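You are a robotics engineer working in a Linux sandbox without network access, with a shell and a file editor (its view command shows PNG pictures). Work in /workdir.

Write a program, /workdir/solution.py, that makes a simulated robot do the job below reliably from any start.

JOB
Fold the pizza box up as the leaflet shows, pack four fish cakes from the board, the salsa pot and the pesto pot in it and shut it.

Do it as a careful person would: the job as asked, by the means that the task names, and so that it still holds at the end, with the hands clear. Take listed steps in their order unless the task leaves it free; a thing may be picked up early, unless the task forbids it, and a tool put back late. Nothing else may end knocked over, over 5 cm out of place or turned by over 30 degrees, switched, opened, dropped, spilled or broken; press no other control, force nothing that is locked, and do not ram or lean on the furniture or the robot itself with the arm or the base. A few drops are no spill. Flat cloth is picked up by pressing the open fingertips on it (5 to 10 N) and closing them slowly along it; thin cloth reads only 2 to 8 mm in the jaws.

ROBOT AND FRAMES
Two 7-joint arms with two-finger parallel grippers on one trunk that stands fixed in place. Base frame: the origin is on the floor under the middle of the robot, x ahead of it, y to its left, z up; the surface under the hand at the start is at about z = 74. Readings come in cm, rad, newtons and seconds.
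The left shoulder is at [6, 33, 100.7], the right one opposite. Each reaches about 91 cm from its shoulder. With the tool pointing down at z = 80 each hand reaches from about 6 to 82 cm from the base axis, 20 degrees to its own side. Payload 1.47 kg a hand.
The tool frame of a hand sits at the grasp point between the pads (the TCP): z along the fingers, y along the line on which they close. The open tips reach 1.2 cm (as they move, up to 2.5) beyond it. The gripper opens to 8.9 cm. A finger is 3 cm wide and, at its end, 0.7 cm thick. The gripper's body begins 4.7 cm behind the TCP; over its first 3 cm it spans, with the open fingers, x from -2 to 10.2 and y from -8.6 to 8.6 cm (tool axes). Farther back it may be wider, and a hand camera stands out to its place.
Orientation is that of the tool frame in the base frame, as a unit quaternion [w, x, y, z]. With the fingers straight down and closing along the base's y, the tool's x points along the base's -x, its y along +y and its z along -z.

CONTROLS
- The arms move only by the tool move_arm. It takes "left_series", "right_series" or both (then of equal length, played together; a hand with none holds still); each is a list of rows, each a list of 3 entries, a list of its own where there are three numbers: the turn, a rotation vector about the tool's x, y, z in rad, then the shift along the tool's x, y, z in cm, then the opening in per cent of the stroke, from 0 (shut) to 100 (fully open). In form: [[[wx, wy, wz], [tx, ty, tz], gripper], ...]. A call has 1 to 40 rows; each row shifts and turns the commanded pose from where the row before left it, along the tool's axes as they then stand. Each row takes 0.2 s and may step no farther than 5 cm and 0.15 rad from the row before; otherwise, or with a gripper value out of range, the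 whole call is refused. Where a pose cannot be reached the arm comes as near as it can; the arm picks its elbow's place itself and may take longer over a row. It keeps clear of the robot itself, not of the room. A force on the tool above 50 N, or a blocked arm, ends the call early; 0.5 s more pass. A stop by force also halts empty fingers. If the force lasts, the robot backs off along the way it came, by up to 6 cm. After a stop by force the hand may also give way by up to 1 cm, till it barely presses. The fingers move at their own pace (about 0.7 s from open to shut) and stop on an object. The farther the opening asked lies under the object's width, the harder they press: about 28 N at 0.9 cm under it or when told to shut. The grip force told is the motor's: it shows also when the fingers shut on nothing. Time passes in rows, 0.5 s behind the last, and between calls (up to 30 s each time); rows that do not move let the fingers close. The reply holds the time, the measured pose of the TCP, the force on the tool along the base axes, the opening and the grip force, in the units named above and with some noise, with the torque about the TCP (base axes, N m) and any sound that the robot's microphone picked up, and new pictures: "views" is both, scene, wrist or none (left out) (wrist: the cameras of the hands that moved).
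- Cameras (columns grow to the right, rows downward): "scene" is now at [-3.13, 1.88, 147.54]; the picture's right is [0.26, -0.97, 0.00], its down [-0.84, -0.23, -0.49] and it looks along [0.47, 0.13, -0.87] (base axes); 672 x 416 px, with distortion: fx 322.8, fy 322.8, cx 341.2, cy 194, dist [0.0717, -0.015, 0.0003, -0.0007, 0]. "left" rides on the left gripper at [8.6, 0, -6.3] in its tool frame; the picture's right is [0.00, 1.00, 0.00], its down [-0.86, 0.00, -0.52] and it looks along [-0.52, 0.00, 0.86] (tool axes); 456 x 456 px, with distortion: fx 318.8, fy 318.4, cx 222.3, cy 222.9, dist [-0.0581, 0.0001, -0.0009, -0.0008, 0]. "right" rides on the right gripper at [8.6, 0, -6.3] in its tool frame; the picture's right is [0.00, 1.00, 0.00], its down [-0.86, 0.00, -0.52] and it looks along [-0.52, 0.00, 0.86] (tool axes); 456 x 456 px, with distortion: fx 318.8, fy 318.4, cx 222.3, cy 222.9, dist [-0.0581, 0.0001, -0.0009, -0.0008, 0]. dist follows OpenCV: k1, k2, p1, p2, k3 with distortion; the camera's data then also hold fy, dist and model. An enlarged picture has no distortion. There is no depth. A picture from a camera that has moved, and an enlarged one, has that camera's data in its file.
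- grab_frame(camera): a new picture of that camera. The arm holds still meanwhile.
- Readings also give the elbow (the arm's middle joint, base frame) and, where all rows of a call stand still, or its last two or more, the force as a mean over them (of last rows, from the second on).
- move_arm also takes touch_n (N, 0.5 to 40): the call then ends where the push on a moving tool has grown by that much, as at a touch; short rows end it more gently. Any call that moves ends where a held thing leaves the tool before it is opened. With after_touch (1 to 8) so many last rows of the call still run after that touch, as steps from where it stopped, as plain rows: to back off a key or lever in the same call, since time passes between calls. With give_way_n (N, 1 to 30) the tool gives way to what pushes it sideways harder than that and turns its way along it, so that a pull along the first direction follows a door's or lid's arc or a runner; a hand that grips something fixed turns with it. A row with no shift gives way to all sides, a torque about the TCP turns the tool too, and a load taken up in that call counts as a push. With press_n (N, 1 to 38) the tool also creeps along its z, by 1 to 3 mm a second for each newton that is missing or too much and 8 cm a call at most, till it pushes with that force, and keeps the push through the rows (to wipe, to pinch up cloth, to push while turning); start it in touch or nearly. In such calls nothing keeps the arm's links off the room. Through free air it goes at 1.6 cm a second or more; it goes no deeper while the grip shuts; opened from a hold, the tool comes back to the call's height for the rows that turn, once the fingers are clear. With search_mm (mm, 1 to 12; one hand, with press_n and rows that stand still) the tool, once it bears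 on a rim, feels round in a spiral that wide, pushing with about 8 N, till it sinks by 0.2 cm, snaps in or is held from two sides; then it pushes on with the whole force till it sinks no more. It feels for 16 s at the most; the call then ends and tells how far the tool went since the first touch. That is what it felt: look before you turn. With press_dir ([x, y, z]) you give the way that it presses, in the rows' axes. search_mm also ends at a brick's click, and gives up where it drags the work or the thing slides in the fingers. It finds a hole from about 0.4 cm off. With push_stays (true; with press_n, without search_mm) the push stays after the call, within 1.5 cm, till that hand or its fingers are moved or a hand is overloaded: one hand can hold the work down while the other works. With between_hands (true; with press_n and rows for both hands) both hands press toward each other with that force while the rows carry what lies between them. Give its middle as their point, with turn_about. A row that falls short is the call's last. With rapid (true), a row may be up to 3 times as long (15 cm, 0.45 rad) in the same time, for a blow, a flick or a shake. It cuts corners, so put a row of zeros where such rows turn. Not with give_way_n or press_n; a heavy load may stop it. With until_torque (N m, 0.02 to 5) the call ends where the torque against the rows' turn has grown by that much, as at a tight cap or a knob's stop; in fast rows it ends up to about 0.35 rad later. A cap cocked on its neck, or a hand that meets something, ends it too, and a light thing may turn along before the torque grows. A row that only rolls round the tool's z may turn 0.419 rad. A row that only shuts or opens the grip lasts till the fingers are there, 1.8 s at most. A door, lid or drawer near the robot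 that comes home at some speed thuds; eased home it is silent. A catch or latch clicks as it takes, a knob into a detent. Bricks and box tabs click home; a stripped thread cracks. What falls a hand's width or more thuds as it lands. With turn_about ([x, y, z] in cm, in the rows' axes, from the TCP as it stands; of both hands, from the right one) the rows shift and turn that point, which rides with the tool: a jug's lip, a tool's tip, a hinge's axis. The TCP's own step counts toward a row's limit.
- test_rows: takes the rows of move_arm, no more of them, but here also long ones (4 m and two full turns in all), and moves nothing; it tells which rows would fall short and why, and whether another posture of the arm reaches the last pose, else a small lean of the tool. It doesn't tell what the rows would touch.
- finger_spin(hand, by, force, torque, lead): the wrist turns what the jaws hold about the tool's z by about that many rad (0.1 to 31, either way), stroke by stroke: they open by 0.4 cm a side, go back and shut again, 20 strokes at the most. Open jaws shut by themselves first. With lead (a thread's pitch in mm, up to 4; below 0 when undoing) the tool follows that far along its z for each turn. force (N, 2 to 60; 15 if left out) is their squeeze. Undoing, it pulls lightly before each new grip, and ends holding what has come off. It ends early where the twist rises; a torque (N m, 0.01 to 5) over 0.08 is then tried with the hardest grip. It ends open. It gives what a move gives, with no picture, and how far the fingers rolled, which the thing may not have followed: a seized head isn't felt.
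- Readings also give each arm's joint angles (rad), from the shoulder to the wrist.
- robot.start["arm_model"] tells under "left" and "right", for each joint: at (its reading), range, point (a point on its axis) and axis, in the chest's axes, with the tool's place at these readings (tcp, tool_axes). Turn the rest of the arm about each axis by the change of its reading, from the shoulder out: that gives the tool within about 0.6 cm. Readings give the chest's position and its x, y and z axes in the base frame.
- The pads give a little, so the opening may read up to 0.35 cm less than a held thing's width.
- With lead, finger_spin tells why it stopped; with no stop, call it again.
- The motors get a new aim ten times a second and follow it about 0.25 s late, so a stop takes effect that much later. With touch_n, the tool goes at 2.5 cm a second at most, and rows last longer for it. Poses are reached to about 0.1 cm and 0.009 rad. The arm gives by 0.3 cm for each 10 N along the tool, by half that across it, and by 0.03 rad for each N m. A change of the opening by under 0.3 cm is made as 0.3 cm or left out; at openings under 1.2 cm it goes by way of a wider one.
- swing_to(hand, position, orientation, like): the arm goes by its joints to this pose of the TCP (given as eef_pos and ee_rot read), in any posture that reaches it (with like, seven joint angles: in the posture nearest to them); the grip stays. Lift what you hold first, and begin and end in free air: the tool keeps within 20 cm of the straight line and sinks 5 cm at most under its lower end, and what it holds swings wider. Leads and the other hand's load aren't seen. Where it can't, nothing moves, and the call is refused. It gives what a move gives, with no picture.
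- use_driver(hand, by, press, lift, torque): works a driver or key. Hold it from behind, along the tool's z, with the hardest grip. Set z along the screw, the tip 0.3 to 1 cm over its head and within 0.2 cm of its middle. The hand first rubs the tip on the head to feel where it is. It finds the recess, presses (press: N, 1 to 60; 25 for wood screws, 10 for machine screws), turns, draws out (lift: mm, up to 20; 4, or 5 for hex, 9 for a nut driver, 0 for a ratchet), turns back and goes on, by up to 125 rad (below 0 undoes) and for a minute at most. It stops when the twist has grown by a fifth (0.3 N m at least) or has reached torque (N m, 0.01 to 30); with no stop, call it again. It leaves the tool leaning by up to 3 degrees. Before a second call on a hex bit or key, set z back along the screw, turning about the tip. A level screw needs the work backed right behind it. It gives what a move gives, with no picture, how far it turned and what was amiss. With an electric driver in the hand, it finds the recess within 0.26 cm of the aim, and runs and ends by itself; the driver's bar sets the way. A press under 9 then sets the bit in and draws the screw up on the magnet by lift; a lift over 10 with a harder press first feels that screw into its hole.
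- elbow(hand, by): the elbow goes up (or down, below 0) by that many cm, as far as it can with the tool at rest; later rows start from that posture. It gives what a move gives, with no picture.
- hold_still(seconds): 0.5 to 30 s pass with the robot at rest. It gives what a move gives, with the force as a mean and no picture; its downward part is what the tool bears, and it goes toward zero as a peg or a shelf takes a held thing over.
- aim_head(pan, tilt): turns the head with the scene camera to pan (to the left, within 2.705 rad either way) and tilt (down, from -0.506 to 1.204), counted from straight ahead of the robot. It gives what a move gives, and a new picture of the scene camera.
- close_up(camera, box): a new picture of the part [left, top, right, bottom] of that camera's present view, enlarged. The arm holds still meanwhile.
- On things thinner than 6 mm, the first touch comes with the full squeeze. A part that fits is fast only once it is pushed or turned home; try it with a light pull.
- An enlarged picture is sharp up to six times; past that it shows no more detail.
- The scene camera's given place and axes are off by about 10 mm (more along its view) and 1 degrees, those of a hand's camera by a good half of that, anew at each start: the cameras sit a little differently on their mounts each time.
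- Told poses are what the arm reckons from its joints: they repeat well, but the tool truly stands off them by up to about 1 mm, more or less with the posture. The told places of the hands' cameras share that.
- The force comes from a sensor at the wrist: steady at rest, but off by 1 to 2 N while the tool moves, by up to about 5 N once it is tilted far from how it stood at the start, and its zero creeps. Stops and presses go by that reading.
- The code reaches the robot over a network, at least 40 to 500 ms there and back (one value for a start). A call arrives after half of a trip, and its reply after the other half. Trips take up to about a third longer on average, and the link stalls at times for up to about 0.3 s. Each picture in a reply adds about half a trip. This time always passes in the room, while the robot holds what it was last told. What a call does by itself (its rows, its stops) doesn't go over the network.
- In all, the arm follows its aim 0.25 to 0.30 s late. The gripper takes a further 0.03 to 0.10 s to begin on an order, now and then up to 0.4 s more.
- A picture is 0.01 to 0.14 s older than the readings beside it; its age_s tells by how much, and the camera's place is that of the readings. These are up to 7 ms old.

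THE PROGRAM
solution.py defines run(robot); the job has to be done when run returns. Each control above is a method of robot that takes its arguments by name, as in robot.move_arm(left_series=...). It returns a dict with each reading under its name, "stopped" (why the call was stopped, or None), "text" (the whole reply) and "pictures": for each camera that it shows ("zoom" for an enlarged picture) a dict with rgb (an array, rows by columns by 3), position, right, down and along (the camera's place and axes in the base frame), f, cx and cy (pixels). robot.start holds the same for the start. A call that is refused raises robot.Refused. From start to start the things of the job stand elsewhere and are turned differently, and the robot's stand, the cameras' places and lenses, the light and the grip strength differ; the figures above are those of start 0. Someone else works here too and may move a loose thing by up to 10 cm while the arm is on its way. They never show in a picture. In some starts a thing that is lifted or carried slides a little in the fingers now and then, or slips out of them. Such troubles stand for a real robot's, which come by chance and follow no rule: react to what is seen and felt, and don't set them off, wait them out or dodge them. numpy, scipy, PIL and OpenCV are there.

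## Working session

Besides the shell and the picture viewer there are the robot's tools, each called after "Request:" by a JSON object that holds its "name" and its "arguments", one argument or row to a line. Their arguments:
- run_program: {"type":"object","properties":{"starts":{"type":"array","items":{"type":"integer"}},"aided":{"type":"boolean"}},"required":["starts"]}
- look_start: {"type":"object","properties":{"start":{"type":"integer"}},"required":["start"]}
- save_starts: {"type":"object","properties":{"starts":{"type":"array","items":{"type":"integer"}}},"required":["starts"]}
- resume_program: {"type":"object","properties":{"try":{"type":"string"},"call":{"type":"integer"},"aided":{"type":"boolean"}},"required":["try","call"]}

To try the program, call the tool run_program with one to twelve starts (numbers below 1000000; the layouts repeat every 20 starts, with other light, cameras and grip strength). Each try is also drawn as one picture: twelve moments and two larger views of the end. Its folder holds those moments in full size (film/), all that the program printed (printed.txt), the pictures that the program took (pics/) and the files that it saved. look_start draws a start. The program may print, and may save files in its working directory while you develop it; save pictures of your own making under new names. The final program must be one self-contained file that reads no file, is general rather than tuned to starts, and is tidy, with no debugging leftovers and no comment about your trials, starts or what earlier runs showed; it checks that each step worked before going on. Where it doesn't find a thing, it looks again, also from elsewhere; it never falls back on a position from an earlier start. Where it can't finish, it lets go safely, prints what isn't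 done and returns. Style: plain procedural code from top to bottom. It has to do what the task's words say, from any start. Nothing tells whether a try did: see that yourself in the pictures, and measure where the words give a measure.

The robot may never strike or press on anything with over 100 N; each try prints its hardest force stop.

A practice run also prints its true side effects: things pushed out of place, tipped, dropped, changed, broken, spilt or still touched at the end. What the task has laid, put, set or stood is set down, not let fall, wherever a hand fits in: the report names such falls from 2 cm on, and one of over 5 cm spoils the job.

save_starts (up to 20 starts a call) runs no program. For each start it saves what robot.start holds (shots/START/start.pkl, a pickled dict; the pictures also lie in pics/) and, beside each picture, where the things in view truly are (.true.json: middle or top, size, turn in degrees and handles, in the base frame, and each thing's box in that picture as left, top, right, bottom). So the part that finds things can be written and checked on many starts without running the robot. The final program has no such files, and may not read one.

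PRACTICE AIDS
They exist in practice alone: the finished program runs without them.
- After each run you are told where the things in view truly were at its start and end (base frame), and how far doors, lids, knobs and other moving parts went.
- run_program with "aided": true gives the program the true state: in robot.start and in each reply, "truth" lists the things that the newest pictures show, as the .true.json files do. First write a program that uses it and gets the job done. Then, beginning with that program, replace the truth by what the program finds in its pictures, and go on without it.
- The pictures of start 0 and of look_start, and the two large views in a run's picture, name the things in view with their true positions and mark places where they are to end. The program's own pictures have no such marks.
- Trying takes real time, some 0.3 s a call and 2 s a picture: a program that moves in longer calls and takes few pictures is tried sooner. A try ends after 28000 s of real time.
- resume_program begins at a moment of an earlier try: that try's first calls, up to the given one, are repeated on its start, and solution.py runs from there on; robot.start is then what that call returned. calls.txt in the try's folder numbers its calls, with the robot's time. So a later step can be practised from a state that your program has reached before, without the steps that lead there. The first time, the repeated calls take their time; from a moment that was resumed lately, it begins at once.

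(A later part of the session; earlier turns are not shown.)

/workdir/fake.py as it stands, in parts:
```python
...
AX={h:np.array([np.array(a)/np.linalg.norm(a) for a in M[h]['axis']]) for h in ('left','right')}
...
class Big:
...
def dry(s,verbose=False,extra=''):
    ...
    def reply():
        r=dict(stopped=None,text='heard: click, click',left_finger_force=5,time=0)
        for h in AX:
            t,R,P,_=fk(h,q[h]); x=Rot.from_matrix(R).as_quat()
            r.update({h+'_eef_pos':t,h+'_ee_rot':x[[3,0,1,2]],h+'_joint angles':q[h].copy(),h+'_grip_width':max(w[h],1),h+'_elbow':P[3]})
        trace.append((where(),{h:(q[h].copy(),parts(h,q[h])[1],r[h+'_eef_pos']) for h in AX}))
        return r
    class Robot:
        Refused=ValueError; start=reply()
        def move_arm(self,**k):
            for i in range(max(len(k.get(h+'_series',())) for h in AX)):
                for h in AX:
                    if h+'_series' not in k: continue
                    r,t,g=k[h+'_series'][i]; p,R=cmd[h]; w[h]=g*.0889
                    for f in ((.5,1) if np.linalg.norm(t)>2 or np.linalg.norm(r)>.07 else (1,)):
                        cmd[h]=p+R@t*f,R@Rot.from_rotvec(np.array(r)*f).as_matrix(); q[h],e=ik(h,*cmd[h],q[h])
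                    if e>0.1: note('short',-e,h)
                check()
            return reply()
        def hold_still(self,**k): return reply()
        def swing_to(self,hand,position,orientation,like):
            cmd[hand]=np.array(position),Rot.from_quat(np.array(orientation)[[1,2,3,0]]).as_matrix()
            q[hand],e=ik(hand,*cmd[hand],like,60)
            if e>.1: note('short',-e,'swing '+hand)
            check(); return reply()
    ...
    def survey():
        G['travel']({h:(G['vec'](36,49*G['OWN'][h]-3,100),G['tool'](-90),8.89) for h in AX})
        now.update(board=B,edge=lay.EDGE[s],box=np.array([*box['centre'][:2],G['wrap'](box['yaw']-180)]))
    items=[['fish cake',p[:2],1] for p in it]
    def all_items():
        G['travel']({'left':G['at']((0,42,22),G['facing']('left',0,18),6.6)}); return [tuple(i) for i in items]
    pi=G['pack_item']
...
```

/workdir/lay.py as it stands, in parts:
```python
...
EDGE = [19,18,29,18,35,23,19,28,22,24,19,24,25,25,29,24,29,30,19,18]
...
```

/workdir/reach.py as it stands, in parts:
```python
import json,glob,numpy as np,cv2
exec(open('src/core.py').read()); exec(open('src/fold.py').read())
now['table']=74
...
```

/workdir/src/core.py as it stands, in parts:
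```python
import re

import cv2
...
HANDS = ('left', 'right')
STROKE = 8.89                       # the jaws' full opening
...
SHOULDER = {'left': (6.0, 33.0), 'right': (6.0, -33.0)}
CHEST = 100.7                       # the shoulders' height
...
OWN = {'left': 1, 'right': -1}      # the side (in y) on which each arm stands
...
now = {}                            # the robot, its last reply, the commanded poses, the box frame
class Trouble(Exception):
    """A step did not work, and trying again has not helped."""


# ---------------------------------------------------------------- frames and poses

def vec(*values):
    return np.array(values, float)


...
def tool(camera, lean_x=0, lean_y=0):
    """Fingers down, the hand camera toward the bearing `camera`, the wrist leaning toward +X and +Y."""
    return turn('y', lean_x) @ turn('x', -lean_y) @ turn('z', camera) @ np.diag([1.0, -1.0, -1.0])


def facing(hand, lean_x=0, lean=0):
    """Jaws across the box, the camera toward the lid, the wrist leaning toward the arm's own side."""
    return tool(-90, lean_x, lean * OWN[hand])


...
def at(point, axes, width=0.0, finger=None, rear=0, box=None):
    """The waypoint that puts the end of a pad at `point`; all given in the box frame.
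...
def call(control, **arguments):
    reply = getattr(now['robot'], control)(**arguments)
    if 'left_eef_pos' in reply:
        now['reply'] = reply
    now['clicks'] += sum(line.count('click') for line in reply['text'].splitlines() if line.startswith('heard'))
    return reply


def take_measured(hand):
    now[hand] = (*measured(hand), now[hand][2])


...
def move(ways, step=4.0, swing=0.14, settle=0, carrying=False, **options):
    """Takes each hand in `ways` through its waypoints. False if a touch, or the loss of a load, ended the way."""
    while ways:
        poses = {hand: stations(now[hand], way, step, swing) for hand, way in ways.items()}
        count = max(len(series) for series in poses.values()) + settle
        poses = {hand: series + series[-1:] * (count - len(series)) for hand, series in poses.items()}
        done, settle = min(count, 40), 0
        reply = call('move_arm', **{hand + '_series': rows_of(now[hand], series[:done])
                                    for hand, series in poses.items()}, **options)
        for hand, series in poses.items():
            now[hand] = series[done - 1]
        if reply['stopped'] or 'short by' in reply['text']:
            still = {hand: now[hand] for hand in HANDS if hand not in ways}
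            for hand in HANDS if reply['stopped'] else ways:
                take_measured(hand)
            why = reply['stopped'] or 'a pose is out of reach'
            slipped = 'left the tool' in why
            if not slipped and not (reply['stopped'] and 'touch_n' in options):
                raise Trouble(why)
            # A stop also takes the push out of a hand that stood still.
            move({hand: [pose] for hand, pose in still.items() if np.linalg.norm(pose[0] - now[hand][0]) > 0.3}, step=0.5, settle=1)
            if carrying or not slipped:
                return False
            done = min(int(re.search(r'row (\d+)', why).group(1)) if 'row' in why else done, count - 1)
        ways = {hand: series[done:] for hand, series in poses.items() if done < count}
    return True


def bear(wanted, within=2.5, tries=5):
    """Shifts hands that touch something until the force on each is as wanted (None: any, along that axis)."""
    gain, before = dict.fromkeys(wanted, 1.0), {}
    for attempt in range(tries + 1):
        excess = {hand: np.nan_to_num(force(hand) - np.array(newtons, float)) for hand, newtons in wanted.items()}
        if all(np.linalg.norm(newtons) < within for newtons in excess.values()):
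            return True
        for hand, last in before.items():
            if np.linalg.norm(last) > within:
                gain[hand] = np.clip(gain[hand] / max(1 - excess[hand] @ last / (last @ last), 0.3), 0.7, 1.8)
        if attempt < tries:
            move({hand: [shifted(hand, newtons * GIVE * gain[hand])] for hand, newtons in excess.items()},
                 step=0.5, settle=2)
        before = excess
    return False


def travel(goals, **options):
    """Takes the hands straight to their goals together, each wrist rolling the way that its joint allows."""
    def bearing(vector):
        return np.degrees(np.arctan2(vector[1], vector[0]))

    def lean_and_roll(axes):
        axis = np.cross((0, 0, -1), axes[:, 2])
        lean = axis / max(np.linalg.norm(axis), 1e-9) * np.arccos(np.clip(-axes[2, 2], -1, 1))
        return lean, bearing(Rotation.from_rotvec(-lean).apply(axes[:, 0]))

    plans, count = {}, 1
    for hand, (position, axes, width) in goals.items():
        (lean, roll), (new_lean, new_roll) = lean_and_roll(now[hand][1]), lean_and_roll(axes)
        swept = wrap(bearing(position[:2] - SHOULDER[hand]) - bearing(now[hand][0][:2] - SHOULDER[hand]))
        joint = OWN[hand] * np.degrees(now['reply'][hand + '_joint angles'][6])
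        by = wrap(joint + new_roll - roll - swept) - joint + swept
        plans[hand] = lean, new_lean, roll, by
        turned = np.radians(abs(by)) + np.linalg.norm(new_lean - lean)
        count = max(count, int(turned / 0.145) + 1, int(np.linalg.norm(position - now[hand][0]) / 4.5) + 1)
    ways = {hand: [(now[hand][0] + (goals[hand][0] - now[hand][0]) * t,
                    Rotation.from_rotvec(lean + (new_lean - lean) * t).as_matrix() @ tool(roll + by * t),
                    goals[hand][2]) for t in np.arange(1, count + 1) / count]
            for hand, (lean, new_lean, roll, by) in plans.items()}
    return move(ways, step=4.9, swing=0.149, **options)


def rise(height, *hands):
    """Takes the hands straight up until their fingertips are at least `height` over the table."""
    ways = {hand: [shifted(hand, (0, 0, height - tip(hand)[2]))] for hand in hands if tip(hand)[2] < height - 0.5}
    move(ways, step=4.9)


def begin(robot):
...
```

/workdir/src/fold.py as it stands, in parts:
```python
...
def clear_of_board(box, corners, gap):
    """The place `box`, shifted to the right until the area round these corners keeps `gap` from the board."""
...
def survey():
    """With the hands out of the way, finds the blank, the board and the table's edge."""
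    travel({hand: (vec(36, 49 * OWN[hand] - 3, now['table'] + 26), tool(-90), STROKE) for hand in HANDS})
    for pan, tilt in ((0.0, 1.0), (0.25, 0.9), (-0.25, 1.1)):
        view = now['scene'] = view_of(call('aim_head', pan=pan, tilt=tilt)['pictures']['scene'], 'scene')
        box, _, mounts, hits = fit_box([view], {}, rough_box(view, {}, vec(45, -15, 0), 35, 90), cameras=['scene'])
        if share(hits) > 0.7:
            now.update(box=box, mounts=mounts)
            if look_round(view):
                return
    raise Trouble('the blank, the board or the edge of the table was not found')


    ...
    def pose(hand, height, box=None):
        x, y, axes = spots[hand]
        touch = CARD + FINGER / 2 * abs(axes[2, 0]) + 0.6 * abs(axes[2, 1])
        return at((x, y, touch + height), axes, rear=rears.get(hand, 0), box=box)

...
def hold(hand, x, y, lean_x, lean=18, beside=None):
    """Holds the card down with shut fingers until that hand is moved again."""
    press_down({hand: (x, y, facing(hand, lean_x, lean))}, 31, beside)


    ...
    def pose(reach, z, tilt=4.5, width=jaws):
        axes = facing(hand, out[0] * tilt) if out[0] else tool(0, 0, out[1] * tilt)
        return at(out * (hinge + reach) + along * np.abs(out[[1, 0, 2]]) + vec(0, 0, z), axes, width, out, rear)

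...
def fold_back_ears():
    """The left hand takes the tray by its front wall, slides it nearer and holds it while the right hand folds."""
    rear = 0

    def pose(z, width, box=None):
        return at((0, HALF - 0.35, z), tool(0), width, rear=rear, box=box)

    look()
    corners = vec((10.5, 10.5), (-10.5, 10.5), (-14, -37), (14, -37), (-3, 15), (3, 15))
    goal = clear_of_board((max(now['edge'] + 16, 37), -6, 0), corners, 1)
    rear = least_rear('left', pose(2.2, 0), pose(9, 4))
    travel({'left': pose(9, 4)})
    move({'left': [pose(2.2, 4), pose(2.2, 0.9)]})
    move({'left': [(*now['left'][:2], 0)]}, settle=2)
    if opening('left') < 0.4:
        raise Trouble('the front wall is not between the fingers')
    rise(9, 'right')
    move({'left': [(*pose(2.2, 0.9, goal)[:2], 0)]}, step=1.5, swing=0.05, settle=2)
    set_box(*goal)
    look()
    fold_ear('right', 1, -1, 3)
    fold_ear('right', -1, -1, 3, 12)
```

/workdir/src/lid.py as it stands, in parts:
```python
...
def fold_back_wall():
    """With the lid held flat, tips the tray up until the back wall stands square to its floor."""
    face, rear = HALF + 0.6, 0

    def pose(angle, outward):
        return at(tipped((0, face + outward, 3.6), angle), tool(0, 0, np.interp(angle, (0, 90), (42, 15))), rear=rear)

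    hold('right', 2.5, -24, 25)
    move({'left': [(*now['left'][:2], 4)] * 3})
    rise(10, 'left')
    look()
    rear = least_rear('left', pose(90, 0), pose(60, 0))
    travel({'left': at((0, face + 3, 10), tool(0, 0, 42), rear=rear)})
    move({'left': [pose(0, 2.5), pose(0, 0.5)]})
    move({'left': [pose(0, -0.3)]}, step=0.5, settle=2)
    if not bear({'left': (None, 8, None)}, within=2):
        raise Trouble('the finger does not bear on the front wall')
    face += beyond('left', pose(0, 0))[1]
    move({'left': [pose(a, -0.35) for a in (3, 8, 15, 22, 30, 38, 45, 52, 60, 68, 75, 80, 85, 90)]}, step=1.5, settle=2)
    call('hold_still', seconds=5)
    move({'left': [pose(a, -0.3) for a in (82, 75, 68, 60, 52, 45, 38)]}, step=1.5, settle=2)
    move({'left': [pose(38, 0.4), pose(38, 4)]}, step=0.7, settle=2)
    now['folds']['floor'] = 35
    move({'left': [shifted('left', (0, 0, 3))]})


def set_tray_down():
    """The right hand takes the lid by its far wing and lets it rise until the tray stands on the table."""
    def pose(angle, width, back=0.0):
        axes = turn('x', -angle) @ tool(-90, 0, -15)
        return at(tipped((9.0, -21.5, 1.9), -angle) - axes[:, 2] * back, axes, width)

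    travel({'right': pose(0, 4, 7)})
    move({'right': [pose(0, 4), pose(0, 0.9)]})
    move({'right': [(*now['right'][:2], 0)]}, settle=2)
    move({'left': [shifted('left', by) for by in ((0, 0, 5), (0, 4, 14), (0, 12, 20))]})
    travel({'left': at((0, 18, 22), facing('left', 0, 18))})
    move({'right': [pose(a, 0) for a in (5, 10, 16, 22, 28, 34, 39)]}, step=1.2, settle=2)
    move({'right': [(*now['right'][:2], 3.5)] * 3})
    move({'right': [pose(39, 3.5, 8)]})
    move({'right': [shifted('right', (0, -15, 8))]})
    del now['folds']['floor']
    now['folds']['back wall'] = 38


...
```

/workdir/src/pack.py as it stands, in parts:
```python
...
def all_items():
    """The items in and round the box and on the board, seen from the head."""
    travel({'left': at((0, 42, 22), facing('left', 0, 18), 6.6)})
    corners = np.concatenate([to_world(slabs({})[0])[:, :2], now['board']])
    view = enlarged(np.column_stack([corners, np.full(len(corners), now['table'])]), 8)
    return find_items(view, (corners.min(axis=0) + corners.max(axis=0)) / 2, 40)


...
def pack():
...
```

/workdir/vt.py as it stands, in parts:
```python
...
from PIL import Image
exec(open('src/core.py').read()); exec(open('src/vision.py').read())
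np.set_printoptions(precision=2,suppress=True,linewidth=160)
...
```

```bash
cd /workdir && cp -r src old/src_d && python3 - <<'E'
s=open('src/core.py').read()
s=s.replace('''def rise(height, *hands):''','''def linkage(hand, joints):
    """For these joint angles: the TCP, the tool's axes and the angle by which the elbow stands out from upright."""
    model = now['robot'].start['arm_model'][hand]
    origin, axes, points = vec(0, 0, CHEST), np.eye(3), []
    for point, axis, by in zip(np.array(model['point']), np.array(model['axis']), joints - model['at']):
        points.append(origin + axes @ point)
        bend = cv2.Rodrigues(axis * by)[0]
        origin, axes = origin + axes @ (point - bend @ point), axes @ bend
    elbow, wrist = points[3] - points[1], points[5] - points[1]
    out = np.cross((0, 0, OWN[hand]), wrist)
    up = np.cross(wrist, out) * OWN[hand] / np.linalg.norm(wrist)
    return origin + axes @ model['tcp'], axes @ np.transpose(model['tool_axes']), np.degrees(np.arctan2(elbow @ out, elbow @ up))


def set_elbow(hand, out):
    """Brings the elbow of a hand in free air to stand `out` degrees outward, with no joint wound up."""
    def misses(joints):
        place, turned, angle = linkage(hand, joints)
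        return np.concatenate([(place - position) / 30, cv2.Rodrigues(turned @ axes.T)[0].ravel(), [(angle - out) / 300]])

    position, axes, _ = now[hand]
    joints = np.array(now['reply'][hand + '_joint angles'])
    if joints[1] > 0 and abs(linkage(hand, joints)[2] - out) < 12:
        return
    low, high = np.transpose(now['robot'].start['arm_model'][hand]['range']) + [[0.1], [-0.1]]
    low[1] = 0
    start = np.clip([-0.6, 0.6, 1, joints[3], 0, 1, joints[6]], low, high)
    like = least_squares(misses, start, bounds=(low, high), max_nfev=40)
    if like.cost < 1e-4:
        call('swing_to', hand=hand, position=position.tolist(), like=like.x.tolist(),
             orientation=np.roll(Rotation.from_matrix(axes).as_quat(), 1).tolist())


def rise(height, *hands):''')
open('src/core.py','w').write(s)
s=open('fake.py').read()
s=s.replace("Refused=ValueError; start=reply()","Refused=ValueError; start=dict(reply(),arm_model=M)")
s=s.replace("""        now.update(board=B""","""        for h in AX: G['set_elbow'](h,30)
        now.update(board=B""")
open('fake.py','w').write(s)
E
OMP_NUM_THREADS=1 python3 fake.py 1,3,4,5,15,18; python3 fake.py 5 left | grep -v "^ "
```

```text
start 1 tray [ 37.  -10.5   0. ]
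   0 joint 0.0 left J3=3.05 drag_blank:694<lay_out:721
   1 gap -1.3 Lwrist-Rfore press_down:679<fold_sides:830
   1 joint 0.0 left J3=3.05 press_down:679<fold_sides:830
   2 joint 0.0 left J3=3.05 fold_ear:819<fold_front_ears:838
   3 joint 1.1 left J3=2.94 rise:286<fold_front_wall:843
   5 joint 0.1 right J4=3.14 fold_ear:808<fold_back_ears:924
   7 gap -0.6 Lwrist-Rupper fold_panel:775<fold_wings_and_flap:1064
   9 joint 0.0 right J2=2.06 shut_lid:1105
   9 swivel -7.5 right 117 shut_lid:1105
start 3 tray [37. -6.  0.]
   0 joint 0.1 right J3=3.04 calibrate:708<lay_out:722
   1 gap 0.5 Lwrist-Rfore press_down:679<fold_sides:830
   1 joint 0.0 left J3=3.05 press_down:679<fold_sides:830
   2 joint 1.1 left J3=2.95 fold_ear:819<fold_front_ears:838
   5 joint 0.4 right J4=3.12 fold_ear:809<fold_back_ears:924
   7 gap -5.6 Lwrist-Rupper fold_panel:755<fold_wings_and_flap:1064
   TROUBLE 7 the card could not be held down
start 4 tray [ 51. -21.   0.]
   0 joint 0.0 right J1=-3.05 press_down:679<lay_out:721
   1 joint 0.6 left J3=2.99 press_down:679<fold_sides:830
   2 joint 0.0 left J3=3.05 fold_ear:812<fold_front_ears:839
   3 joint 0.6 left J3=3.00 rise:286<fold_front_wall:843
   6 joint 0.2 left J3=3.04 fold_back_wall:1034
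   6 short -8.9 left fold_back_wall:1034
   6 stretch -5.0 left fold_back_wall:1034
   6 swivel -18.8 left 174 fold_back_wall:1034
   7 gap -2.3 Lwrist-Rupper fold_panel:772<fold_wings_and_flap:1064
   7 joint 0.0 left J5=3.05 fold_wings_and_flap:1062
   7 short -70.5 left press_down:675<fold_wings_and_flap:1065
   7 stretch -3.0 left fold_wings_and_flap:1062
   8 joint 0.0 left J5=3.05 pack:995
   8 short -31.7 left pack:995
   8 stretch -6.1 left pack:995
   8 swivel -19.8 left -179 pack:995
   9 joint 0.0 left J5=3.05 shut_lid:1100
   9 short -17.0 left shut_lid:1103
   9 stretch -7.7 left shut_lid:1120
   9 swivel -18.5 left -173 shut_lid:1100
start 5 tray [39. -6.  0.]
   1 gap -0.5 Lwrist-Rfore press_down:679<fold_sides:830
   1 joint 0.1 left J3=3.04 press_down:679<fold_sides:830
   5 joint 0.9 right J4=3.07 fold_ear:809<fold_back_ears:924
   7 gap -5.5 Lwrist-Rfore fold_panel:755<fold_wings_and_flap:1064
start 15 tray [40. -6.  0.]
   0 joint 0.5 left J3=3.01 drag_blank:694<lay_out:721
   1 gap -0.7 Lwrist-Rfore press_down:679<fold_sides:830
   1 joint 0.0 left J3=3.05 press_down:679<fold_sides:830
   5 joint 1.2 right J4=3.04 fold_ear:809<fold_back_ears:924
   7 gap -5.8 Lwrist-Rfore fold_panel:755<fold_wings_and_flap:1064
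   9 joint 0.3 right J2=2.03 shut_lid:1105
   9 swivel -7.1 right 115 shut_lid:1105
start 18 tray [37. -6.  0.]
   0 joint 0.0 left J3=3.05 press_down:679<lay_out:721
   1 gap 0.5 Lwrist-Rfore press_down:679<fold_sides:830
   1 joint 0.0 left J3=3.05 press_down:679<fold_sides:830
   2 joint 1.5 left J3=2.91 fold_ear:819<fold_front_ears:838
   5 joint 0.3 right J4=3.13 fold_ear:809<fold_back_ears:924
   7 gap -5.5 Lwrist-Rupper fold_panel:755<fold_wings_and_flap:1064
start 5 tray [39. -6.  0.]
lay_out:720                                      [ 36  46 100] [ 0.7 -0.9 -0.9  2.4 -0.6  1.5 -1.4] sw51
set_elbow:279<lay_out:720                        [ 36  46 100] [-2.8  0.7  2.5  2.4 -0.4  1.3 -1.6] sw30
press_down:675<lay_out:721                       [47 -4 85] [-2.2 -0.4  2.8  1.9  0.6  0.9 -1.7] sw-8
calibrate:703<lay_out:722                        [40 -2 98] [-2.   0.1  2.7  2.2  0.3  0.8 -1.1] sw3
press_down:675<fold_sides:830                    [ 36 -12  85] [-1.9 -0.2  2.8  2.3  0.2  0.3 -0.8] sw-4
press_down:675<fold_sides:830                    [ 28 -12  85] [-1.7 -0.3  2.8  2.1  0.1  0.8 -0.5] sw-6
fold_ear:808<fold_front_ears:839                 [51 -1 85] [-2.2 -0.6  2.7  1.6  0.4  1.2 -1.2] sw-13
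press_down:675<fold_front_wall:844               [41  4 86] [-1.6 -0.1  2.3  2.3  0.1  0.8  0.6] sw-5
roll_inner_wall:881                              [40  3 82] [-1.9 -0.2  2.3  2.5  1.6  0.8 -0.8] sw-9
roll_inner_wall:885                              [40 -6 77] [-1.5 -0.7  2.2  2.   0.8  0.8  0.3] sw-30
fold_back_wall:1028                              [39  9 86] [-0.5 -0.1  0.9  2.6  1.3  0.8 -0.6] sw-6
fold_back_wall:1034                              [ 39 -18  96] [ 0.2  0.5  0.9  1.7 -0.3  0.9  1.2] sw23
fold_back_wall:1036                              [39 -1 91] [-0.5 -0.2  1.2  2.4  1.   0.7 -0. ] sw-9
fold_wings_and_flap:1062                         [ 29 -12  95] [-0.5 -0.3  1.5  2.1  0.4  0.9 -0.8] sw-16
fold_panel:755<fold_wings_and_flap:1064          [ 28 -30  84] [-1.4 -1.   2.3  1.2  0.6  1.2 -0.6] sw-39
press_down:675<fold_wings_and_flap:1065          [ 35 -27  85] [-1.4 -0.7  2.4  1.8  1.   0.3 -1.2] sw-24
set_tray_down:1051<fold_wings_and_flap:1071      [ 35 -15  96] [-0.7 -0.1  1.7  2.3  0.4  0.3 -0.9] sw-6
set_tray_down:1052<fold_wings_and_flap:1071      [39 13 98] [-0.2 -0.5  0.6  2.4  0.6  1.1 -1.6] sw-17
look_down:942<pack:1003                          [51 24 83] [-0.3  0.2  0.4  2.3  0.5  0.7 -1.9] sw4
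pack_item:984<pack:1003                          [ 43 -11  77] [ 0.5  0.6  0.4  2.  -0.   0.4 -0.8] sw11
look_down:942<pack:1003                          [48 32 83] [-0.4  0.1  0.3  2.3  0.5  0.8 -2.1] sw2
pack_item:984<pack:1003                          [ 35 -11  77] [ 0.5  0.4  0.4  2.2 -0.   0.3 -0.7] sw10
look_down:942<pack:1003                          [59 27 83] [-0.3  0.4  0.3  2.   0.3  0.8 -1.8] sw8
pack_item:984<pack:1003                          [43 -6 77] [ 0.4  0.5  0.4  2.2  0.1  0.4 -0.9] sw10
look_down:942<pack:1003                          [56 35 83] [-0.4  0.4  0.2  2.   0.4  0.9 -2. ] sw4
pack_item:984<pack:1003                          [35 -6 77] [ 0.4  0.3  0.4  2.4  0.1  0.3 -0.8] sw8
look_down:942<pack:1003                          [45 41 83] [-0.3  0.1 -0.   2.4  0.5  0.9 -2.3] sw-0
pack_item:984<pack:1003                          [43  0 77] [ 0.4  0.4  0.3  2.3  0.3  0.4 -1.1] sw7
look_down:942<pack:1003                          [53 44 83] [-0.3  0.3 -0.   2.   0.4  0.9 -2.2] sw-0
pack_item:984<pack:1003                          [35  0 77] [ 0.4  0.2  0.4  2.5  0.3  0.3 -1.1] sw6
pack:995                                         [39 37 98] [-0.1 -0.4 -0.2  2.4  0.2  1.2 -1.9] sw6
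shut_lid:1100                                    [39 12 88] [ 0.1 -0.1  0.1  2.6  1.2  0.9 -0.8] sw-1
shut_lid:1115                                    [39  1 84] [ 0.3  0.1  0.4  2.5  1.   0.4 -0.2] sw1/workdir/fake.py:25: RuntimeWarning: divide by zero encountered in scalar divide
  q=np.clip(q+dq*min(1,0.3/np.abs(dq).max()),lo,hi)
```

```bash
cd /workdir && python3 - <<'E'
s=open('old/src_d/core.py').read()
s=s.replace('''def rise(height, *hands):''','''def unwind(hand, out=0.0):
    """Gives an arm whose hand is in free air a plain posture, with the elbow up or by `out` rad to the outside."""
    position, axes, _ = now[hand]
    joints, arm = now['reply'][hand + '_joint angles'], position[:2] - SHOULDER[hand]
    like = [-OWN[hand] * np.arctan2(arm[1], arm[0]) - out, 0.3, out, joints[3], 0, 1.2, joints[6]]
    call('swing_to', hand=hand, position=position.tolist(), like=[float(angle) for angle in like],
         orientation=np.roll(Rotation.from_matrix(axes).as_quat(), 1).tolist())


def rise(height, *hands):''')
open('src/core.py','w').write(s)
s=open('fake.py').read()
s=s.replace("G['set_elbow'](h,30)","G['unwind'](h)").replace("lay.EDGE[s],box","lay.EDGE[s]+1.5*(s!=4),box").replace("0.3/np.abs(dq).max()","0.3/(1e-9+np.abs(dq).max())")
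open('fake.py','w').write(s)
E
export OMP_NUM_THREADS=1;  python3 fake.py all
```

```text
start 0 tray [37. -6.  0.]
   5 joint 0.4 right J4=3.11 fold_ear:785<fold_back_ears:900
   7 gap -1.7 Lwrist-Rfore fold_panel:769<fold_wings_and_flap:1040
   8 joint 0.3 left J1=3.03 pack_item:963<pack:979
start 1 tray [ 37.  -10.5   0. ]
   1 gap 1.1 Lwrist-Rfore press_down:655<fold_sides:806
   5 joint 0.1 right J4=3.15 fold_ear:784<fold_back_ears:900
   7 gap -1.2 Lwrist-Rupper fold_panel:751<fold_wings_and_flap:1040
start 2 tray [46.5 -6.   0. ]
   7 gap -0.9 Lwrist-Rfore fold_panel:769<fold_wings_and_flap:1040
start 3 tray [37. -6.  0.]
   5 joint 0.5 right J4=3.11 fold_ear:785<fold_back_ears:900
   7 gap -1.6 Lwrist-Rfore fold_panel:769<fold_wings_and_flap:1040
start 4 tray [ 51. -21.   0.]
   1 gap -2.9 Lwrist-Rfore press_down:655<fold_sides:806
   6 gap -4.3 Lwrist-Rupper fold_back_wall:1010
   7 stretch -1.7 left fold_panel:764<fold_wings_and_flap:1040
   9 stretch -1.1 right shut_lid:1076
start 5 tray [40.5 -6.   0. ]
   5 joint 1.1 right J4=3.05 fold_ear:785<fold_back_ears:900
   7 gap -2.7 Lwrist-Rfore fold_panel:769<fold_wings_and_flap:1040
start 6 tray [ 37. -10.   0.]
   1 gap 1.1 Lwrist-Rfore press_down:655<fold_sides:806
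   5 joint 0.1 right J4=3.15 fold_ear:785<fold_back_ears:900
   7 gap -1.2 Lwrist-Rupper fold_panel:731<fold_wings_and_flap:1040
   8 joint 0.0 left J1=3.05 pack_item:960<pack:979
start 7 tray [45.5 -6.   0. ]
   7 gap -3.1 Lwrist-Rfore fold_panel:769<fold_wings_and_flap:1040
start 8 tray [39.5 -6.   0. ]
   5 joint 0.9 right J4=3.06 fold_ear:785<fold_back_ears:900
   7 gap -2.3 Lwrist-Rfore fold_panel:769<fold_wings_and_flap:1040
start 9 tray [41.5 -6.   0. ]
   5 joint 1.4 right J4=3.02 fold_ear:785<fold_back_ears:900
   7 gap -2.5 Lwrist-Rfore fold_panel:769<fold_wings_and_flap:1040
start 10 tray [37. -6.  0.]
   5 joint 0.4 right J4=3.12 fold_ear:785<fold_back_ears:900
   7 gap -2.0 Lwrist-Rfore fold_panel:769<fold_wings_and_flap:1040
   8 joint 0.3 left J1=3.02 pack_item:963<pack:979
start 11 tray [41.5 -6.5  0. ]
   5 joint 1.3 right J4=3.03 fold_ear:785<fold_back_ears:900
   7 gap -3.0 Lwrist-Rfore fold_panel:769<fold_wings_and_flap:1040
start 12 tray [42.5 -6.5  0. ]
   7 gap -2.9 Lwrist-Rfore fold_panel:769<fold_wings_and_flap:1040
start 13 tray [42.5 -6.   0. ]
   7 gap -2.8 Lwrist-Rfore fold_panel:769<fold_wings_and_flap:1040
start 14 tray [ 46.5 -16.5   0. ]
   1 gap -2.1 Lwrist-Rfore press_down:655<fold_sides:806
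   7 gap -0.2 Lcam-Rfore set_tray_down:1027<fold_wings_and_flap:1047
start 15 tray [41.5 -6.   0. ]
   5 joint 1.5 right J4=3.01 fold_ear:785<fold_back_ears:900
   7 gap -2.1 Lwrist-Rfore fold_panel:769<fold_wings_and_flap:1040
start 16 tray [46.5 -6.   0. ]
   7 gap -1.2 Lwrist-Rfore fold_panel:769<fold_wings_and_flap:1040
start 17 tray [47.5 -6.   0. ]
   7 gap -2.0 Lwrist-Rfore fold_panel:769<fold_wings_and_flap:1040
start 18 tray [37. -6.  0.]
   5 joint 0.5 right J4=3.11 fold_ear:785<fold_back_ears:900
   7 gap -1.6 Lwrist-Rfore fold_panel:769<fold_wings_and_flap:1040
start 19 tray [37. -6.  0.]
   5 joint 0.5 right J4=3.11 fold_ear:785<fold_back_ears:900
   7 gap -1.5 Lwrist-Rfore fold_panel:769<fold_wings_and_flap:1040
```

```bash
cd /workdir && export OMP_NUM_THREADS=1; python3 - <<'E'
s=open('src/core.py').read()
s=s.replace("- out, 0.3, out,","- out, 0.3 + out / 2, out,")
open('src/core.py','w').write(s)
s=open('src/fold.py').read()
s=s.replace("goal = clear_of_board((max(now['edge'] + 16, 37), -6, 0), corners, 1)","goal = clear_of_board((max(now['edge'] + 16, 43), -4, 0), corners, 1)")
open('src/fold.py','w').write(s)
s=open('src/lid.py').read()
s=s.replace("    hold('right', 2.5, -24, 25)\n","    travel({'right': at((2.5, -24, 14), facing('right', 25, 18))})\n    unwind('right', 1)\n    hold('right', 2.5, -24, 25)\n")
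open('src/lid.py','w').write(s)
E
python3 fake.py all; python3 fake.py 1,4 right | grep -v "^ "
```

```text
start 0 tray [43. -4.  0.]
   7 gap -0.4 Lcam-Rfore set_tray_down:1029<fold_wings_and_flap:1049
start 1 tray [ 43.  -13.5   0. ]
   1 gap 1.1 Lwrist-Rfore press_down:655<fold_sides:806
   5 joint 0.8 right J4=3.07 fold_ear:785<fold_back_ears:900
   7 gap 1.3 Lcam-Rfore set_tray_down:1029<fold_wings_and_flap:1049
start 2 tray [46.5 -4.   0. ]
start 3 tray [43. -4.  0.]
   7 gap -0.4 Lcam-Rfore set_tray_down:1029<fold_wings_and_flap:1049
start 4 tray [ 51. -21.   0.]
   1 gap -2.9 Lwrist-Rfore press_down:655<fold_sides:806
   7 stretch -1.7 left fold_panel:764<fold_wings_and_flap:1042
   9 stretch -0.6 right shut_lid:1078
start 5 tray [43. -4.  0.]
   7 gap -0.4 Lcam-Rfore set_tray_down:1029<fold_wings_and_flap:1049
start 6 tray [ 43.  -10.5   0. ]
   1 gap 1.1 Lwrist-Rfore press_down:655<fold_sides:806
   5 joint 1.1 right J4=3.05 fold_ear:785<fold_back_ears:900
start 7 tray [45.5 -5.   0. ]
start 8 tray [43.  -8.5  0. ]
   5 joint 1.4 right J4=3.02 fold_ear:785<fold_back_ears:900
   7 gap -1.0 Lcam-Rfore set_tray_down:1029<fold_wings_and_flap:1049
start 9 tray [43. -5.  0.]
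   7 gap -0.5 Lcam-Rfore set_tray_down:1029<fold_wings_and_flap:1049
start 10 tray [ 43. -10.   0.]
   5 joint 1.2 right J4=3.04 fold_ear:785<fold_back_ears:900
   7 gap -1.4 Lcam-Rfore set_tray_down:1029<fold_wings_and_flap:1049
start 11 tray [43.  -7.5  0. ]
   7 gap -0.6 Lcam-Rfore set_tray_down:1029<fold_wings_and_flap:1049
start 12 tray [43. -7.  0.]
   7 gap -0.6 Lcam-Rfore set_tray_down:1029<fold_wings_and_flap:1049
start 13 tray [43. -4.  0.]
   7 gap -0.4 Lcam-Rfore set_tray_down:1029<fold_wings_and_flap:1049
start 14 tray [ 46.5 -16.5   0. ]
   1 gap -2.1 Lwrist-Rfore press_down:655<fold_sides:806
   7 gap 1.1 Lcam-Rfore set_tray_down:1029<fold_wings_and_flap:1049
start 15 tray [43. -6.  0.]
   7 gap -0.5 Lcam-Rfore set_tray_down:1029<fold_wings_and_flap:1049
start 16 tray [46.5 -4.   0. ]
start 17 tray [47.5 -5.5  0. ]
start 18 tray [43. -4.  0.]
   7 gap -0.4 Lcam-Rfore set_tray_down:1029<fold_wings_and_flap:1049
start 19 tray [43. -4.  0.]
   7 gap -0.4 Lcam-Rfore set_tray_down:1029<fold_wings_and_flap:1049
start 1 tray [ 43.  -13.5   0. ]
lay_out:696                                      [ 36 -52 100] [-0.4 -0.4 -0.2  2.3 -0.1  1.2  1.1] sw5
press_down:651<lay_out:697                       [ 60 -46  85] [-0.4  0.6  0.1  1.6  0.2  1.2  0.8] sw4
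drag_blank:670<lay_out:697                       [ 39 -48  77] [-0.6  0.2  0.1  2.5  0.4  0.7  0.7] sw1
calibrate:679<lay_out:698                        [ 37 -47  99] [-0.6 -0.5  0.2  2.4  0.1  1.2  1.1] sw-5
calibrate:684<lay_out:698                        [ 37 -12  99] [-0.3 -0.5  0.8  2.3  0.4  1.2  1.8] sw-26
calibrate:684<lay_out:698                        [ 39 -29  99] [-0.1 -0.5  0.2  2.4  0.1  1.2  0. ] sw-8
calibrate:684<lay_out:698                        [ 37 -19  99] [ 0.3 -0.5  0.1  2.4  0.1  1.2 -1.2] sw-4
calibrate:686<lay_out:698                        [ 37 -53  97] [-0.6 -0.2 -0.1  2.2  0.2  1.3  0.8] sw2
press_down:651<fold_sides:806                    [ 49 -21  85] [-0.2  0.1  0.5  2.3 -0.1  0.8  1.9] sw3
press_down:651<fold_sides:806                    [ 41 -21  85] [-0.3 -0.   0.5  2.4  0.4  0.9  1.5] sw-1
press_down:655<fold_front_wall:820               [ 37 -22  76] [-0.2  0.   0.5  2.7  1.   0.5  0.9] sw1
fold_ear:784<fold_back_ears:899                  [ 54 -26  85] [-0.3  0.3  0.5  2.  -0.1  1.   1.8] sw9
fold_ear:784<fold_back_ears:900                  [ 32 -27  85] [-0.  -0.7  0.4  3.   0.4  0.6  1.6] sw-17
fold_ear:788<fold_back_ears:900                  [ 38 -27  77] [-0.4 -0.1  0.6  2.9  0.1  0.2  1.7] sw-3
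fold_ear:793<fold_back_ears:900                  [ 32 -26  83] [-0.2 -0.3  0.5  2.8  0.3  0.9  1.6] sw-9
fold_back_wall:999                               [ 46 -38  90] [-0.5  0.3  0.3  1.9  0.1  1.5  1.4] sw5
unwind:255<fold_back_wall:1000                   [ 46 -38  90] [-1.1  0.4  1.   1.9 -0.1  1.5  1.6] sw22
fold_panel:731<fold_wings_and_flap:1045          [ 54 -37  84] [-0.9  0.4  0.9  2.1 -0.4  0.9  1.8] sw20
fold_panel:731<fold_wings_and_flap:1047          [ 42 -48  84] [-2.1  0.4  1.6  2.5 -0.5  0.8 -0.1] sw24
fold_panel:735<fold_wings_and_flap:1047          [ 42 -48  76] [-1.6  0.5  1.1  2.5 -0.6  0.6  0. ] sw23
fold_panel:769<fold_wings_and_flap:1047          [ 42 -48  84] [-2.1  0.4  1.7  2.5 -0.4  0.8 -0.1] sw21
set_tray_down:1026<fold_wings_and_flap:1049      [ 52 -37  85] [-1.2  0.3  1.   2.2 -0.   0.8  1.4] sw17
set_tray_down:1031<fold_wings_and_flap:1049      [ 52 -30  85] [-0.5  0.3  0.8  2.1 -0.7  1.   2.3] sw11
set_tray_down:1034<fold_wings_and_flap:1049      [ 52 -42 101] [-0.7 -0.1  0.7  2.  -0.4  1.2  1.7] sw-2
shut_lid:1078                                    [ 43 -57 100] [-1.1  0.4  0.3  1.6  0.5  1.8 -0.8] sw6
shut_lid:1082                                    [ 43 -39  78] [-1.   0.5  0.4  2.2  0.7  1.2 -1.1] sw11
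shut_lid:1084                                    [ 43 -17  84] [-0.7 -0.1  1.   2.5  0.6  0.7 -0.2] sw-4
shut_lid:1098                                    [ 43 -36  94] [-0.8 -0.3  0.5  2.4  0.5  1.2 -0.6] sw-10
start 4 tray [ 51. -21.   0.]
lay_out:696                                      [ 36 -52 100] [ 0.  -0.5 -0.5  2.3 -0.2  1.2  1.2] sw17
unwind:255<lay_out:696                           [ 36 -52 100] [-0.6 -0.4 -0.   2.3 -0.   1.2  1. ] sw0
press_down:651<lay_out:697                       [ 54 -60  85] [-0.6  0.5 -0.   1.7  0.3  1.2  0.8] sw-1
calibrate:684<lay_out:698                        [ 52 -24  99] [-0.1 -0.   0.3  2.   0.   1.2  1.8] sw-0
calibrate:684<lay_out:698                        [ 54 -41  99] [-0.3  0.1  0.1  1.9 -0.   1.2 -0.2] sw0
calibrate:684<lay_out:698                        [ 52 -31  99] [-0.2 -0.   0.2  2.   0.   1.2 -1.5] sw-0
calibrate:686<lay_out:698                        [ 52 -65  97] [-0.5  0.5 -0.3  1.3  0.4  1.5  0.8] sw-8
press_down:651<fold_sides:806                    [ 65 -33  85] [ 0.1  0.5 -0.1  1.7  0.1  1.   1.5] sw-4
press_down:655<fold_front_ears:813               [ 52 -37  76] [-0.1  0.4 -0.1  2.2  0.5  0.7  1. ] sw-1
fold_ear:784<fold_back_ears:899                  [ 62 -34  85] [ 0.1  0.6 -0.1  1.6  0.1  1.2  1.5] sw-4
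fold_ear:784<fold_back_ears:900                  [ 40 -34  85] [ 0.1 -0.3 -0.2  2.8 -0.1  0.5  1.6] sw3
fold_ear:799<fold_back_ears:900                  [ 45 -28  86] [ 0.3  0.1 -0.2  2.3  0.   1.   1.7] sw-1
fold_back_wall:999                               [ 54 -46  90] [-0.1  0.6 -0.3  1.4  0.3  1.7  1.2] sw-10
unwind:255<fold_back_wall:1000                   [ 54 -46  90] [-0.9  0.7  0.8  1.4 -0.2  1.7  1.6] sw31
fold_panel:731<fold_wings_and_flap:1045          [ 62 -45  84] [-0.8  0.7  0.8  1.6 -0.5  1.1  1.7] sw26
fold_panel:731<fold_wings_and_flap:1047          [ 50 -56  84] [-1.6  0.6  1.2  2.  -0.6  1.  -0.1] sw34
set_tray_down:1026<fold_wings_and_flap:1049      [ 60 -45  85] [-1.   0.6  0.9  1.8 -0.3  1.   1.5] sw28
set_tray_down:1031<fold_wings_and_flap:1049      [ 60 -38  85] [-0.5  0.5  0.6  1.9 -0.8  1.1  2.1] sw16
shut_lid:1078                                    [ 51 -65 100] [-1.2  1.1  0.9  0.7  0.   2.1 -0.5] sw43
shut_lid:1082                                    [ 51 -46  78] [-1.4  1.   0.9  1.8  0.1  1.2 -0.6] sw42
shut_lid:1084                                    [ 51 -25  84] [-1.   0.3  1.1  2.3  0.1  0.7  0. ] sw16
```

```bash
cd /workdir && for r in 076_start3 076_start1 076_start18; do grep -E "^# |left_eef_pos|right_eef_pos|short by" runs/$r/log.txt | tail -12 | cut -c1-130; echo; done; grep -h "short by" runs/*/log.txt | sed -E 's/[0-9]+(\.[0-9]+)?/N/g' | sort | uniq -c; grep -h "^stopped\|stopped" runs/07*/log.txt | sed -E 's/[0-9]+(\.[0-9]+)?/N/g' | sort | uniq -c | cut -c1-250
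```

```text
# 168 close_up {'camera': 'scene', 'box': [326, 141, 548, 297]} {}
# 169 move_arm {} {'left_series': 5}
left_eef_pos: [25.35, -28.83, 84.62]
left hand out of reach, approached as far as the arm can: row 5 (row 5: the arm would meet the other arm; short by 1.1 cm and 0.01
right_eef_pos: [40.04, -30.77, 76.78]
# 170 close_up {'camera': 'scene', 'box': [306, 126, 499, 319]} {}
# 171 move_arm {} {'left_series': 3, 'right_series': 3}
left_eef_pos: [25.27, -28.88, 84.67]
right_eef_pos: [40.05, -30.75, 77.0]
# 172 move_arm {} {'left_series': 11, 'right_series': 11}
left_eef_pos: [25.36, -18.91, 100.56]
right_eef_pos: [39.49, -40.92, 91.43]

right_eef_pos: [26.42, -23.41, 84.5]
# 162 move_arm {} {'right_series': 5}
left_eef_pos: [37.03, -1.26, 78.72]
right_eef_pos: [26.46, -23.4, 84.25]
right hand out of reach, approached as far as the arm can: row 1 (row 1: the arm would meet the robot's body; short by 3.0 cm and 
# 163 close_up {'camera': 'scene', 'box': [327, 123, 524, 319]} {}
# 164 move_arm {} {'left_series': 3, 'right_series': 3}
left_eef_pos: [37.03, -1.27, 78.72]
right_eef_pos: [26.46, -23.4, 84.26]
# 165 move_arm {} {'left_series': 11, 'right_series': 11}
left_eef_pos: [37.07, 8.84, 94.74]
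right_eef_pos: [26.48, -33.45, 100.22]

# 192 close_up {'camera': 'scene', 'box': [312, 140, 509, 279]} {}
# 193 move_arm {} {'left_series': 5}
left_eef_pos: [26.09, -24.87, 87.16]
left hand out of reach, approached as far as the arm can: row 4 (row 4: the arm would meet the other arm; short by 1.3 cm and 0.01
right_eef_pos: [40.55, -30.48, 76.73]
# 194 close_up {'camera': 'scene', 'box': [295, 127, 468, 299]} {}
# 195 move_arm {} {'left_series': 3, 'right_series': 3}
left_eef_pos: [26.08, -24.95, 87.18]
right_eef_pos: [40.56, -30.47, 76.96]
# 196 move_arm {} {'left_series': 11, 'right_series': 11}
left_eef_pos: [26.11, -14.82, 103.04]
right_eef_pos: [40.03, -40.53, 91.54]

      3 left hand out of reach, approached as far as the arm can: row N (row N: joint N at its end (N is at the shoulder); short by N cm and N rad)
      3 left hand out of reach, approached as far as the arm can: row N (row N: the arm is stretched; short by N cm and N rad)
     16 left hand out of reach, approached as far as the arm can: row N (row N: the arm would meet the other arm; short by N cm and N rad)
      1 right hand out of reach, approached as far as the arm can: row N (row N: the arm would meet the robot's body; short by N cm and N rad)
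     20 stopped in row N (left hand): the held thing left the tool; the commanded pose is now the measured one
      1 stopped in row N (right hand): the held thing left the tool; the commanded pose is now the measured one
```

```bash
cd /workdir && export OMP_NUM_THREADS=1; python3 - <<'E'
s=open('src/core.py').read()
old=s[s.index("        if reply['stopped'] or 'short by' in reply['text']:"):s.index("def bear(")]
new='''        short = re.search(r'\\(row (\\d+): ([^;]*); short by ([\\d.]+) cm', reply['text'])
        if reply['stopped']:
            still = {hand: now[hand] for hand in HANDS if hand not in ways}
            for hand in HANDS:
                take_measured(hand)
            slipped = 'left the tool' in reply['stopped']
            if not slipped and 'touch_n' not in options:
                raise Trouble(reply['stopped'])
            # A stop also takes the push out of a hand that stood still.
            move({hand: [pose] for hand, pose in still.items() if np.linalg.norm(pose[0] - now[hand][0]) > 0.3},
                 step=0.5, settle=1)
            if carrying or not slipped:
                return False
            row = re.search(r'row (\\d+)', reply['stopped'])
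            done = min(int(row.group(1)) if row else done, count - 1)
        elif short:
            done = int(short.group(1))
            for hand, series in poses.items():
                now[hand] = series[done - 1]
                if hand + ' hand out of reach' in reply['text']:
                    take_measured(hand)
            if float(short.group(3)) > 1.2:
                raise OutOfReach(short.group(2))
        ways = {hand: series[done:] for hand, series in poses.items() if done < count}
    return True


'''
s=s.replace(old,new)
s=s.replace('''    """A step did not work, and trying again has not helped."""
''','''    """A step did not work, and trying again has not helped."""


class OutOfReach(Trouble):
    """An arm fell well short of a pose."""
''')
s=s.replace('''def travel(goals, **options):
''','''def travel(goals, again=True, **options):
''')
s=s.replace('''    return move(ways, step=4.9, swing=0.149, **options)
''','''    try:
        move(ways, step=4.9, swing=0.149, **options)
    except OutOfReach:
        if not again:
            raise
        for hand in goals:
            unwind(hand)
        travel(goals, False, **options)
''')
old=s[s.index("def unwind("):s.index("def rise(")]
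new='''def unwind(hand, out=0.0):
    """Gives an arm whose hand is in free air a plain posture, with the elbow up or by `out` rad to the outside."""
    position, axes, _ = now[hand]
    joints, arm = now['reply'][hand + '_joint angles'], position[:2] - SHOULDER[hand]
    like = [-OWN[hand] * np.arctan2(arm[1], arm[0]) - out, 0.3 + out / 2, out, joints[3], 0, 1.2, joints[6]]
    if abs(joints[2] - out) > 0.35:
        with contextlib.suppress(now['robot'].Refused):
            call('swing_to', hand=hand, position=position.tolist(), like=[float(angle) for angle in like],
                 orientation=np.roll(Rotation.from_matrix(axes).as_quat(), 1).tolist())


'''
s=s.replace(old,new).replace("import re\n","import contextlib\nimport re\n",1)
open('src/core.py','w').write(s)

s=open('src/fold.py').read()
s=s.replace('''tool(-90), STROKE) for hand in HANDS})
''','''tool(-90), STROKE) for hand in HANDS})
    for hand in HANDS:
        unwind(hand)
''')
open('src/fold.py','w').write(s)
s=open('src/lid.py').read()
s=s.replace("((0, 0, 5), (0, 4, 14), (0, 12, 20))","((0, 0, 5), (-4, 4, 11), (-4, 12, 20))")
open('src/lid.py','w').write(s)
s=open('src/pack.py').read()
s=s.replace('''facing('left', 0, 18), 6.6)})
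''','''facing('left', 0, 18), 6.6)})
    unwind('left')
''')
open('src/pack.py','w').write(s)
s=open('fake.py').read()
s=s.replace("G['facing']('left',0,18),6.6)}); return","G['facing']('left',0,18),6.6)}); G['unwind']('left'); return")
open('fake.py','w').write(s)
E
python3 fake.py all | grep -v "^start\|J4=3.0"; python3 fake.py 0 left | grep -v "^ "
```

```text
   1 gap 0.7 Lwrist-Rfore press_down:681<fold_sides:832
   7 gap 0.3 Lwrist-Rfore fold_panel:795<fold_wings_and_flap:1069
   1 gap -2.9 Lwrist-Rfore press_down:681<fold_sides:832
   7 stretch -2.1 left fold_panel:790<fold_wings_and_flap:1069
   9 stretch -0.6 right shut_lid:1105
   1 gap 0.4 Lwrist-Rfore press_down:681<fold_sides:832
   7 gap 0.4 Lcam-Rfore set_tray_down:1056<fold_wings_and_flap:1076
   1 gap 1.2 Lwrist-Rfore fold_panel:795<fold_sides:833
   7 gap 0.3 Lcam-Rfore set_tray_down:1056<fold_wings_and_flap:1076
   7 gap 0.7 Lcam-Rfore set_tray_down:1056<fold_wings_and_flap:1076
   7 gap 1.3 Lcam-Rfore set_tray_down:1056<fold_wings_and_flap:1076
   1 gap 1.0 Lwrist-Rfore press_down:681<fold_sides:832
   7 gap 1.0 Lwrist-Rfore fold_panel:795<fold_wings_and_flap:1069
   7 gap 0.3 Lcam-Rfore set_tray_down:1056<fold_wings_and_flap:1076
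   1 gap -2.1 Lwrist-Rfore press_down:681<fold_sides:832
   7 gap 1.5 Lwrist-Rfore fold_panel:795<fold_wings_and_flap:1069
start 0 tray [43. -4.  0.]
lay_out:722                                      [ 36  46 100] [-0.1 -0.5 -0.2  2.4 -0.1  1.2 -1.9] sw10
press_down:677<lay_out:723                       [36  2 85] [ 0.4 -0.   0.3  2.5  0.5  0.5 -1.2] sw-1
calibrate:710<lay_out:724                        [38 24 99] [ 0.3 -0.5 -0.2  2.5  0.2  1.2 -1.6] sw7
press_down:677<fold_sides:832                    [ 34 -12  85] [ 0.6  0.2  0.4  2.3 -0.3  0.3 -0.4] sw4
press_down:677<fold_sides:832                    [ 25 -12  85] [ 0.7  0.3  0.5  2.1 -0.2  0.8 -0.3] sw8
fold_ear:810<fold_front_ears:841                 [49 -1 85] [ 0.2  0.5  0.5  1.7 -0.1  1.1 -0.8] sw13
press_down:677<fold_front_wall:846               [38  4 86] [ 0.4  0.   0.3  2.3 -0.   0.8  0.7] sw0
roll_inner_wall:883                              [38  3 82] [ 0.4  0.1  0.2  2.5  1.5  0.6 -0.8] sw1
roll_inner_wall:887                              [38 -6 77] [ 1.1  0.4 -0.2  2.1  0.1  0.6  0.8] sw-5
fold_back_wall:1033                              [43 11 86] [ 0.7  0.  -0.5  2.5  1.1  0.8 -0.6] sw-0
fold_back_wall:1039                              [ 43 -16  96] [ 1.1  0.4 -0.3  1.7  0.3  0.9  0.7] sw-6
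fold_back_wall:1041                              [43  1 91] [ 0.9 -0.  -0.3  2.3  0.8  0.6 -0. ] sw0
fold_wings_and_flap:1067                         [ 33 -10  95] [ 1.1  0.  -0.1  2.1  0.1  0.8 -0.6] sw-0
fold_panel:757<fold_wings_and_flap:1069          [ 32 -28  84] [ 1.2  0.8 -0.1  1.3 -0.   1.  -0.4] sw-3
press_down:677<fold_wings_and_flap:1070          [ 39 -25  85] [ 1.   0.5  0.   1.9  0.1  0.1 -0.7] sw1
set_tray_down:1056<fold_wings_and_flap:1076      [ 35 -13  96] [ 1.  -0.   0.   2.3  0.2  0.3 -0.8] sw-0
set_tray_down:1057<fold_wings_and_flap:1076      [43 15 98] [ 0.7 -0.3 -0.4  2.3  0.2  1.  -1.3] sw7
unwind:279<pack:998                              [43 39 98] [-0.3 -0.3 -0.1  2.3  0.3  1.2 -2. ] sw1
look_down:944<pack:1006                          [40 24 83] [-0.  -0.1  0.1  2.7  0.6  0.7 -2. ] sw-1
pack_item:987<pack:1006                          [47 -9 77] [ 0.5  0.6  0.3  1.9  0.1  0.5 -0.9] sw9
look_down:944<pack:1006                          [48 27 83] [-0.2  0.1  0.2  2.4  0.5  0.7 -2. ] sw1
pack_item:987<pack:1006                          [39 -9 77] [ 0.5  0.5  0.3  2.2  0.1  0.4 -0.8] sw8
look_down:944<pack:1006                          [37 33 83] [-0.1 -0.2 -0.   2.7  0.5  0.8 -2.2] sw1
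pack_item:987<pack:1006                          [47 -4 77] [ 0.4  0.5  0.3  2.1  0.2  0.4 -1.1] sw8
look_down:944<pack:1006                          [45 35 83] [-0.2  0.   0.   2.5  0.5  0.8 -2.2] sw0
pack_item:987<pack:1006                          [39 -4 77] [ 0.4  0.4  0.4  2.3  0.2  0.3 -1. ] sw7
look_down:944<pack:1006                          [34 41 83] [-0.3 -0.2 -0.2  2.7  0.4  0.8 -2.3] sw3
pack_item:987<pack:1006                          [47  2 77] [ 0.3  0.4  0.3  2.2  0.3  0.4 -1.2] sw6
look_down:944<pack:1006                          [42 44 83] [-0.3  0.  -0.2  2.4  0.4  0.9 -2.3] sw-0
pack_item:987<pack:1006                          [39  2 77] [ 0.3  0.3  0.4  2.4  0.3  0.3 -1.2] sw6
pack:998                                         [43 39 98] [-0.1 -0.3 -0.2  2.3  0.3  1.2 -2. ] sw3
shut_lid:1105                                    [43 14 88] [ 0.  -0.   0.1  2.5  1.2  1.  -0.8] sw-0
shut_lid:1120                                    [43  3 84] [ 0.3  0.1  0.3  2.4  0.9  0.5 -0.2] sw2
```

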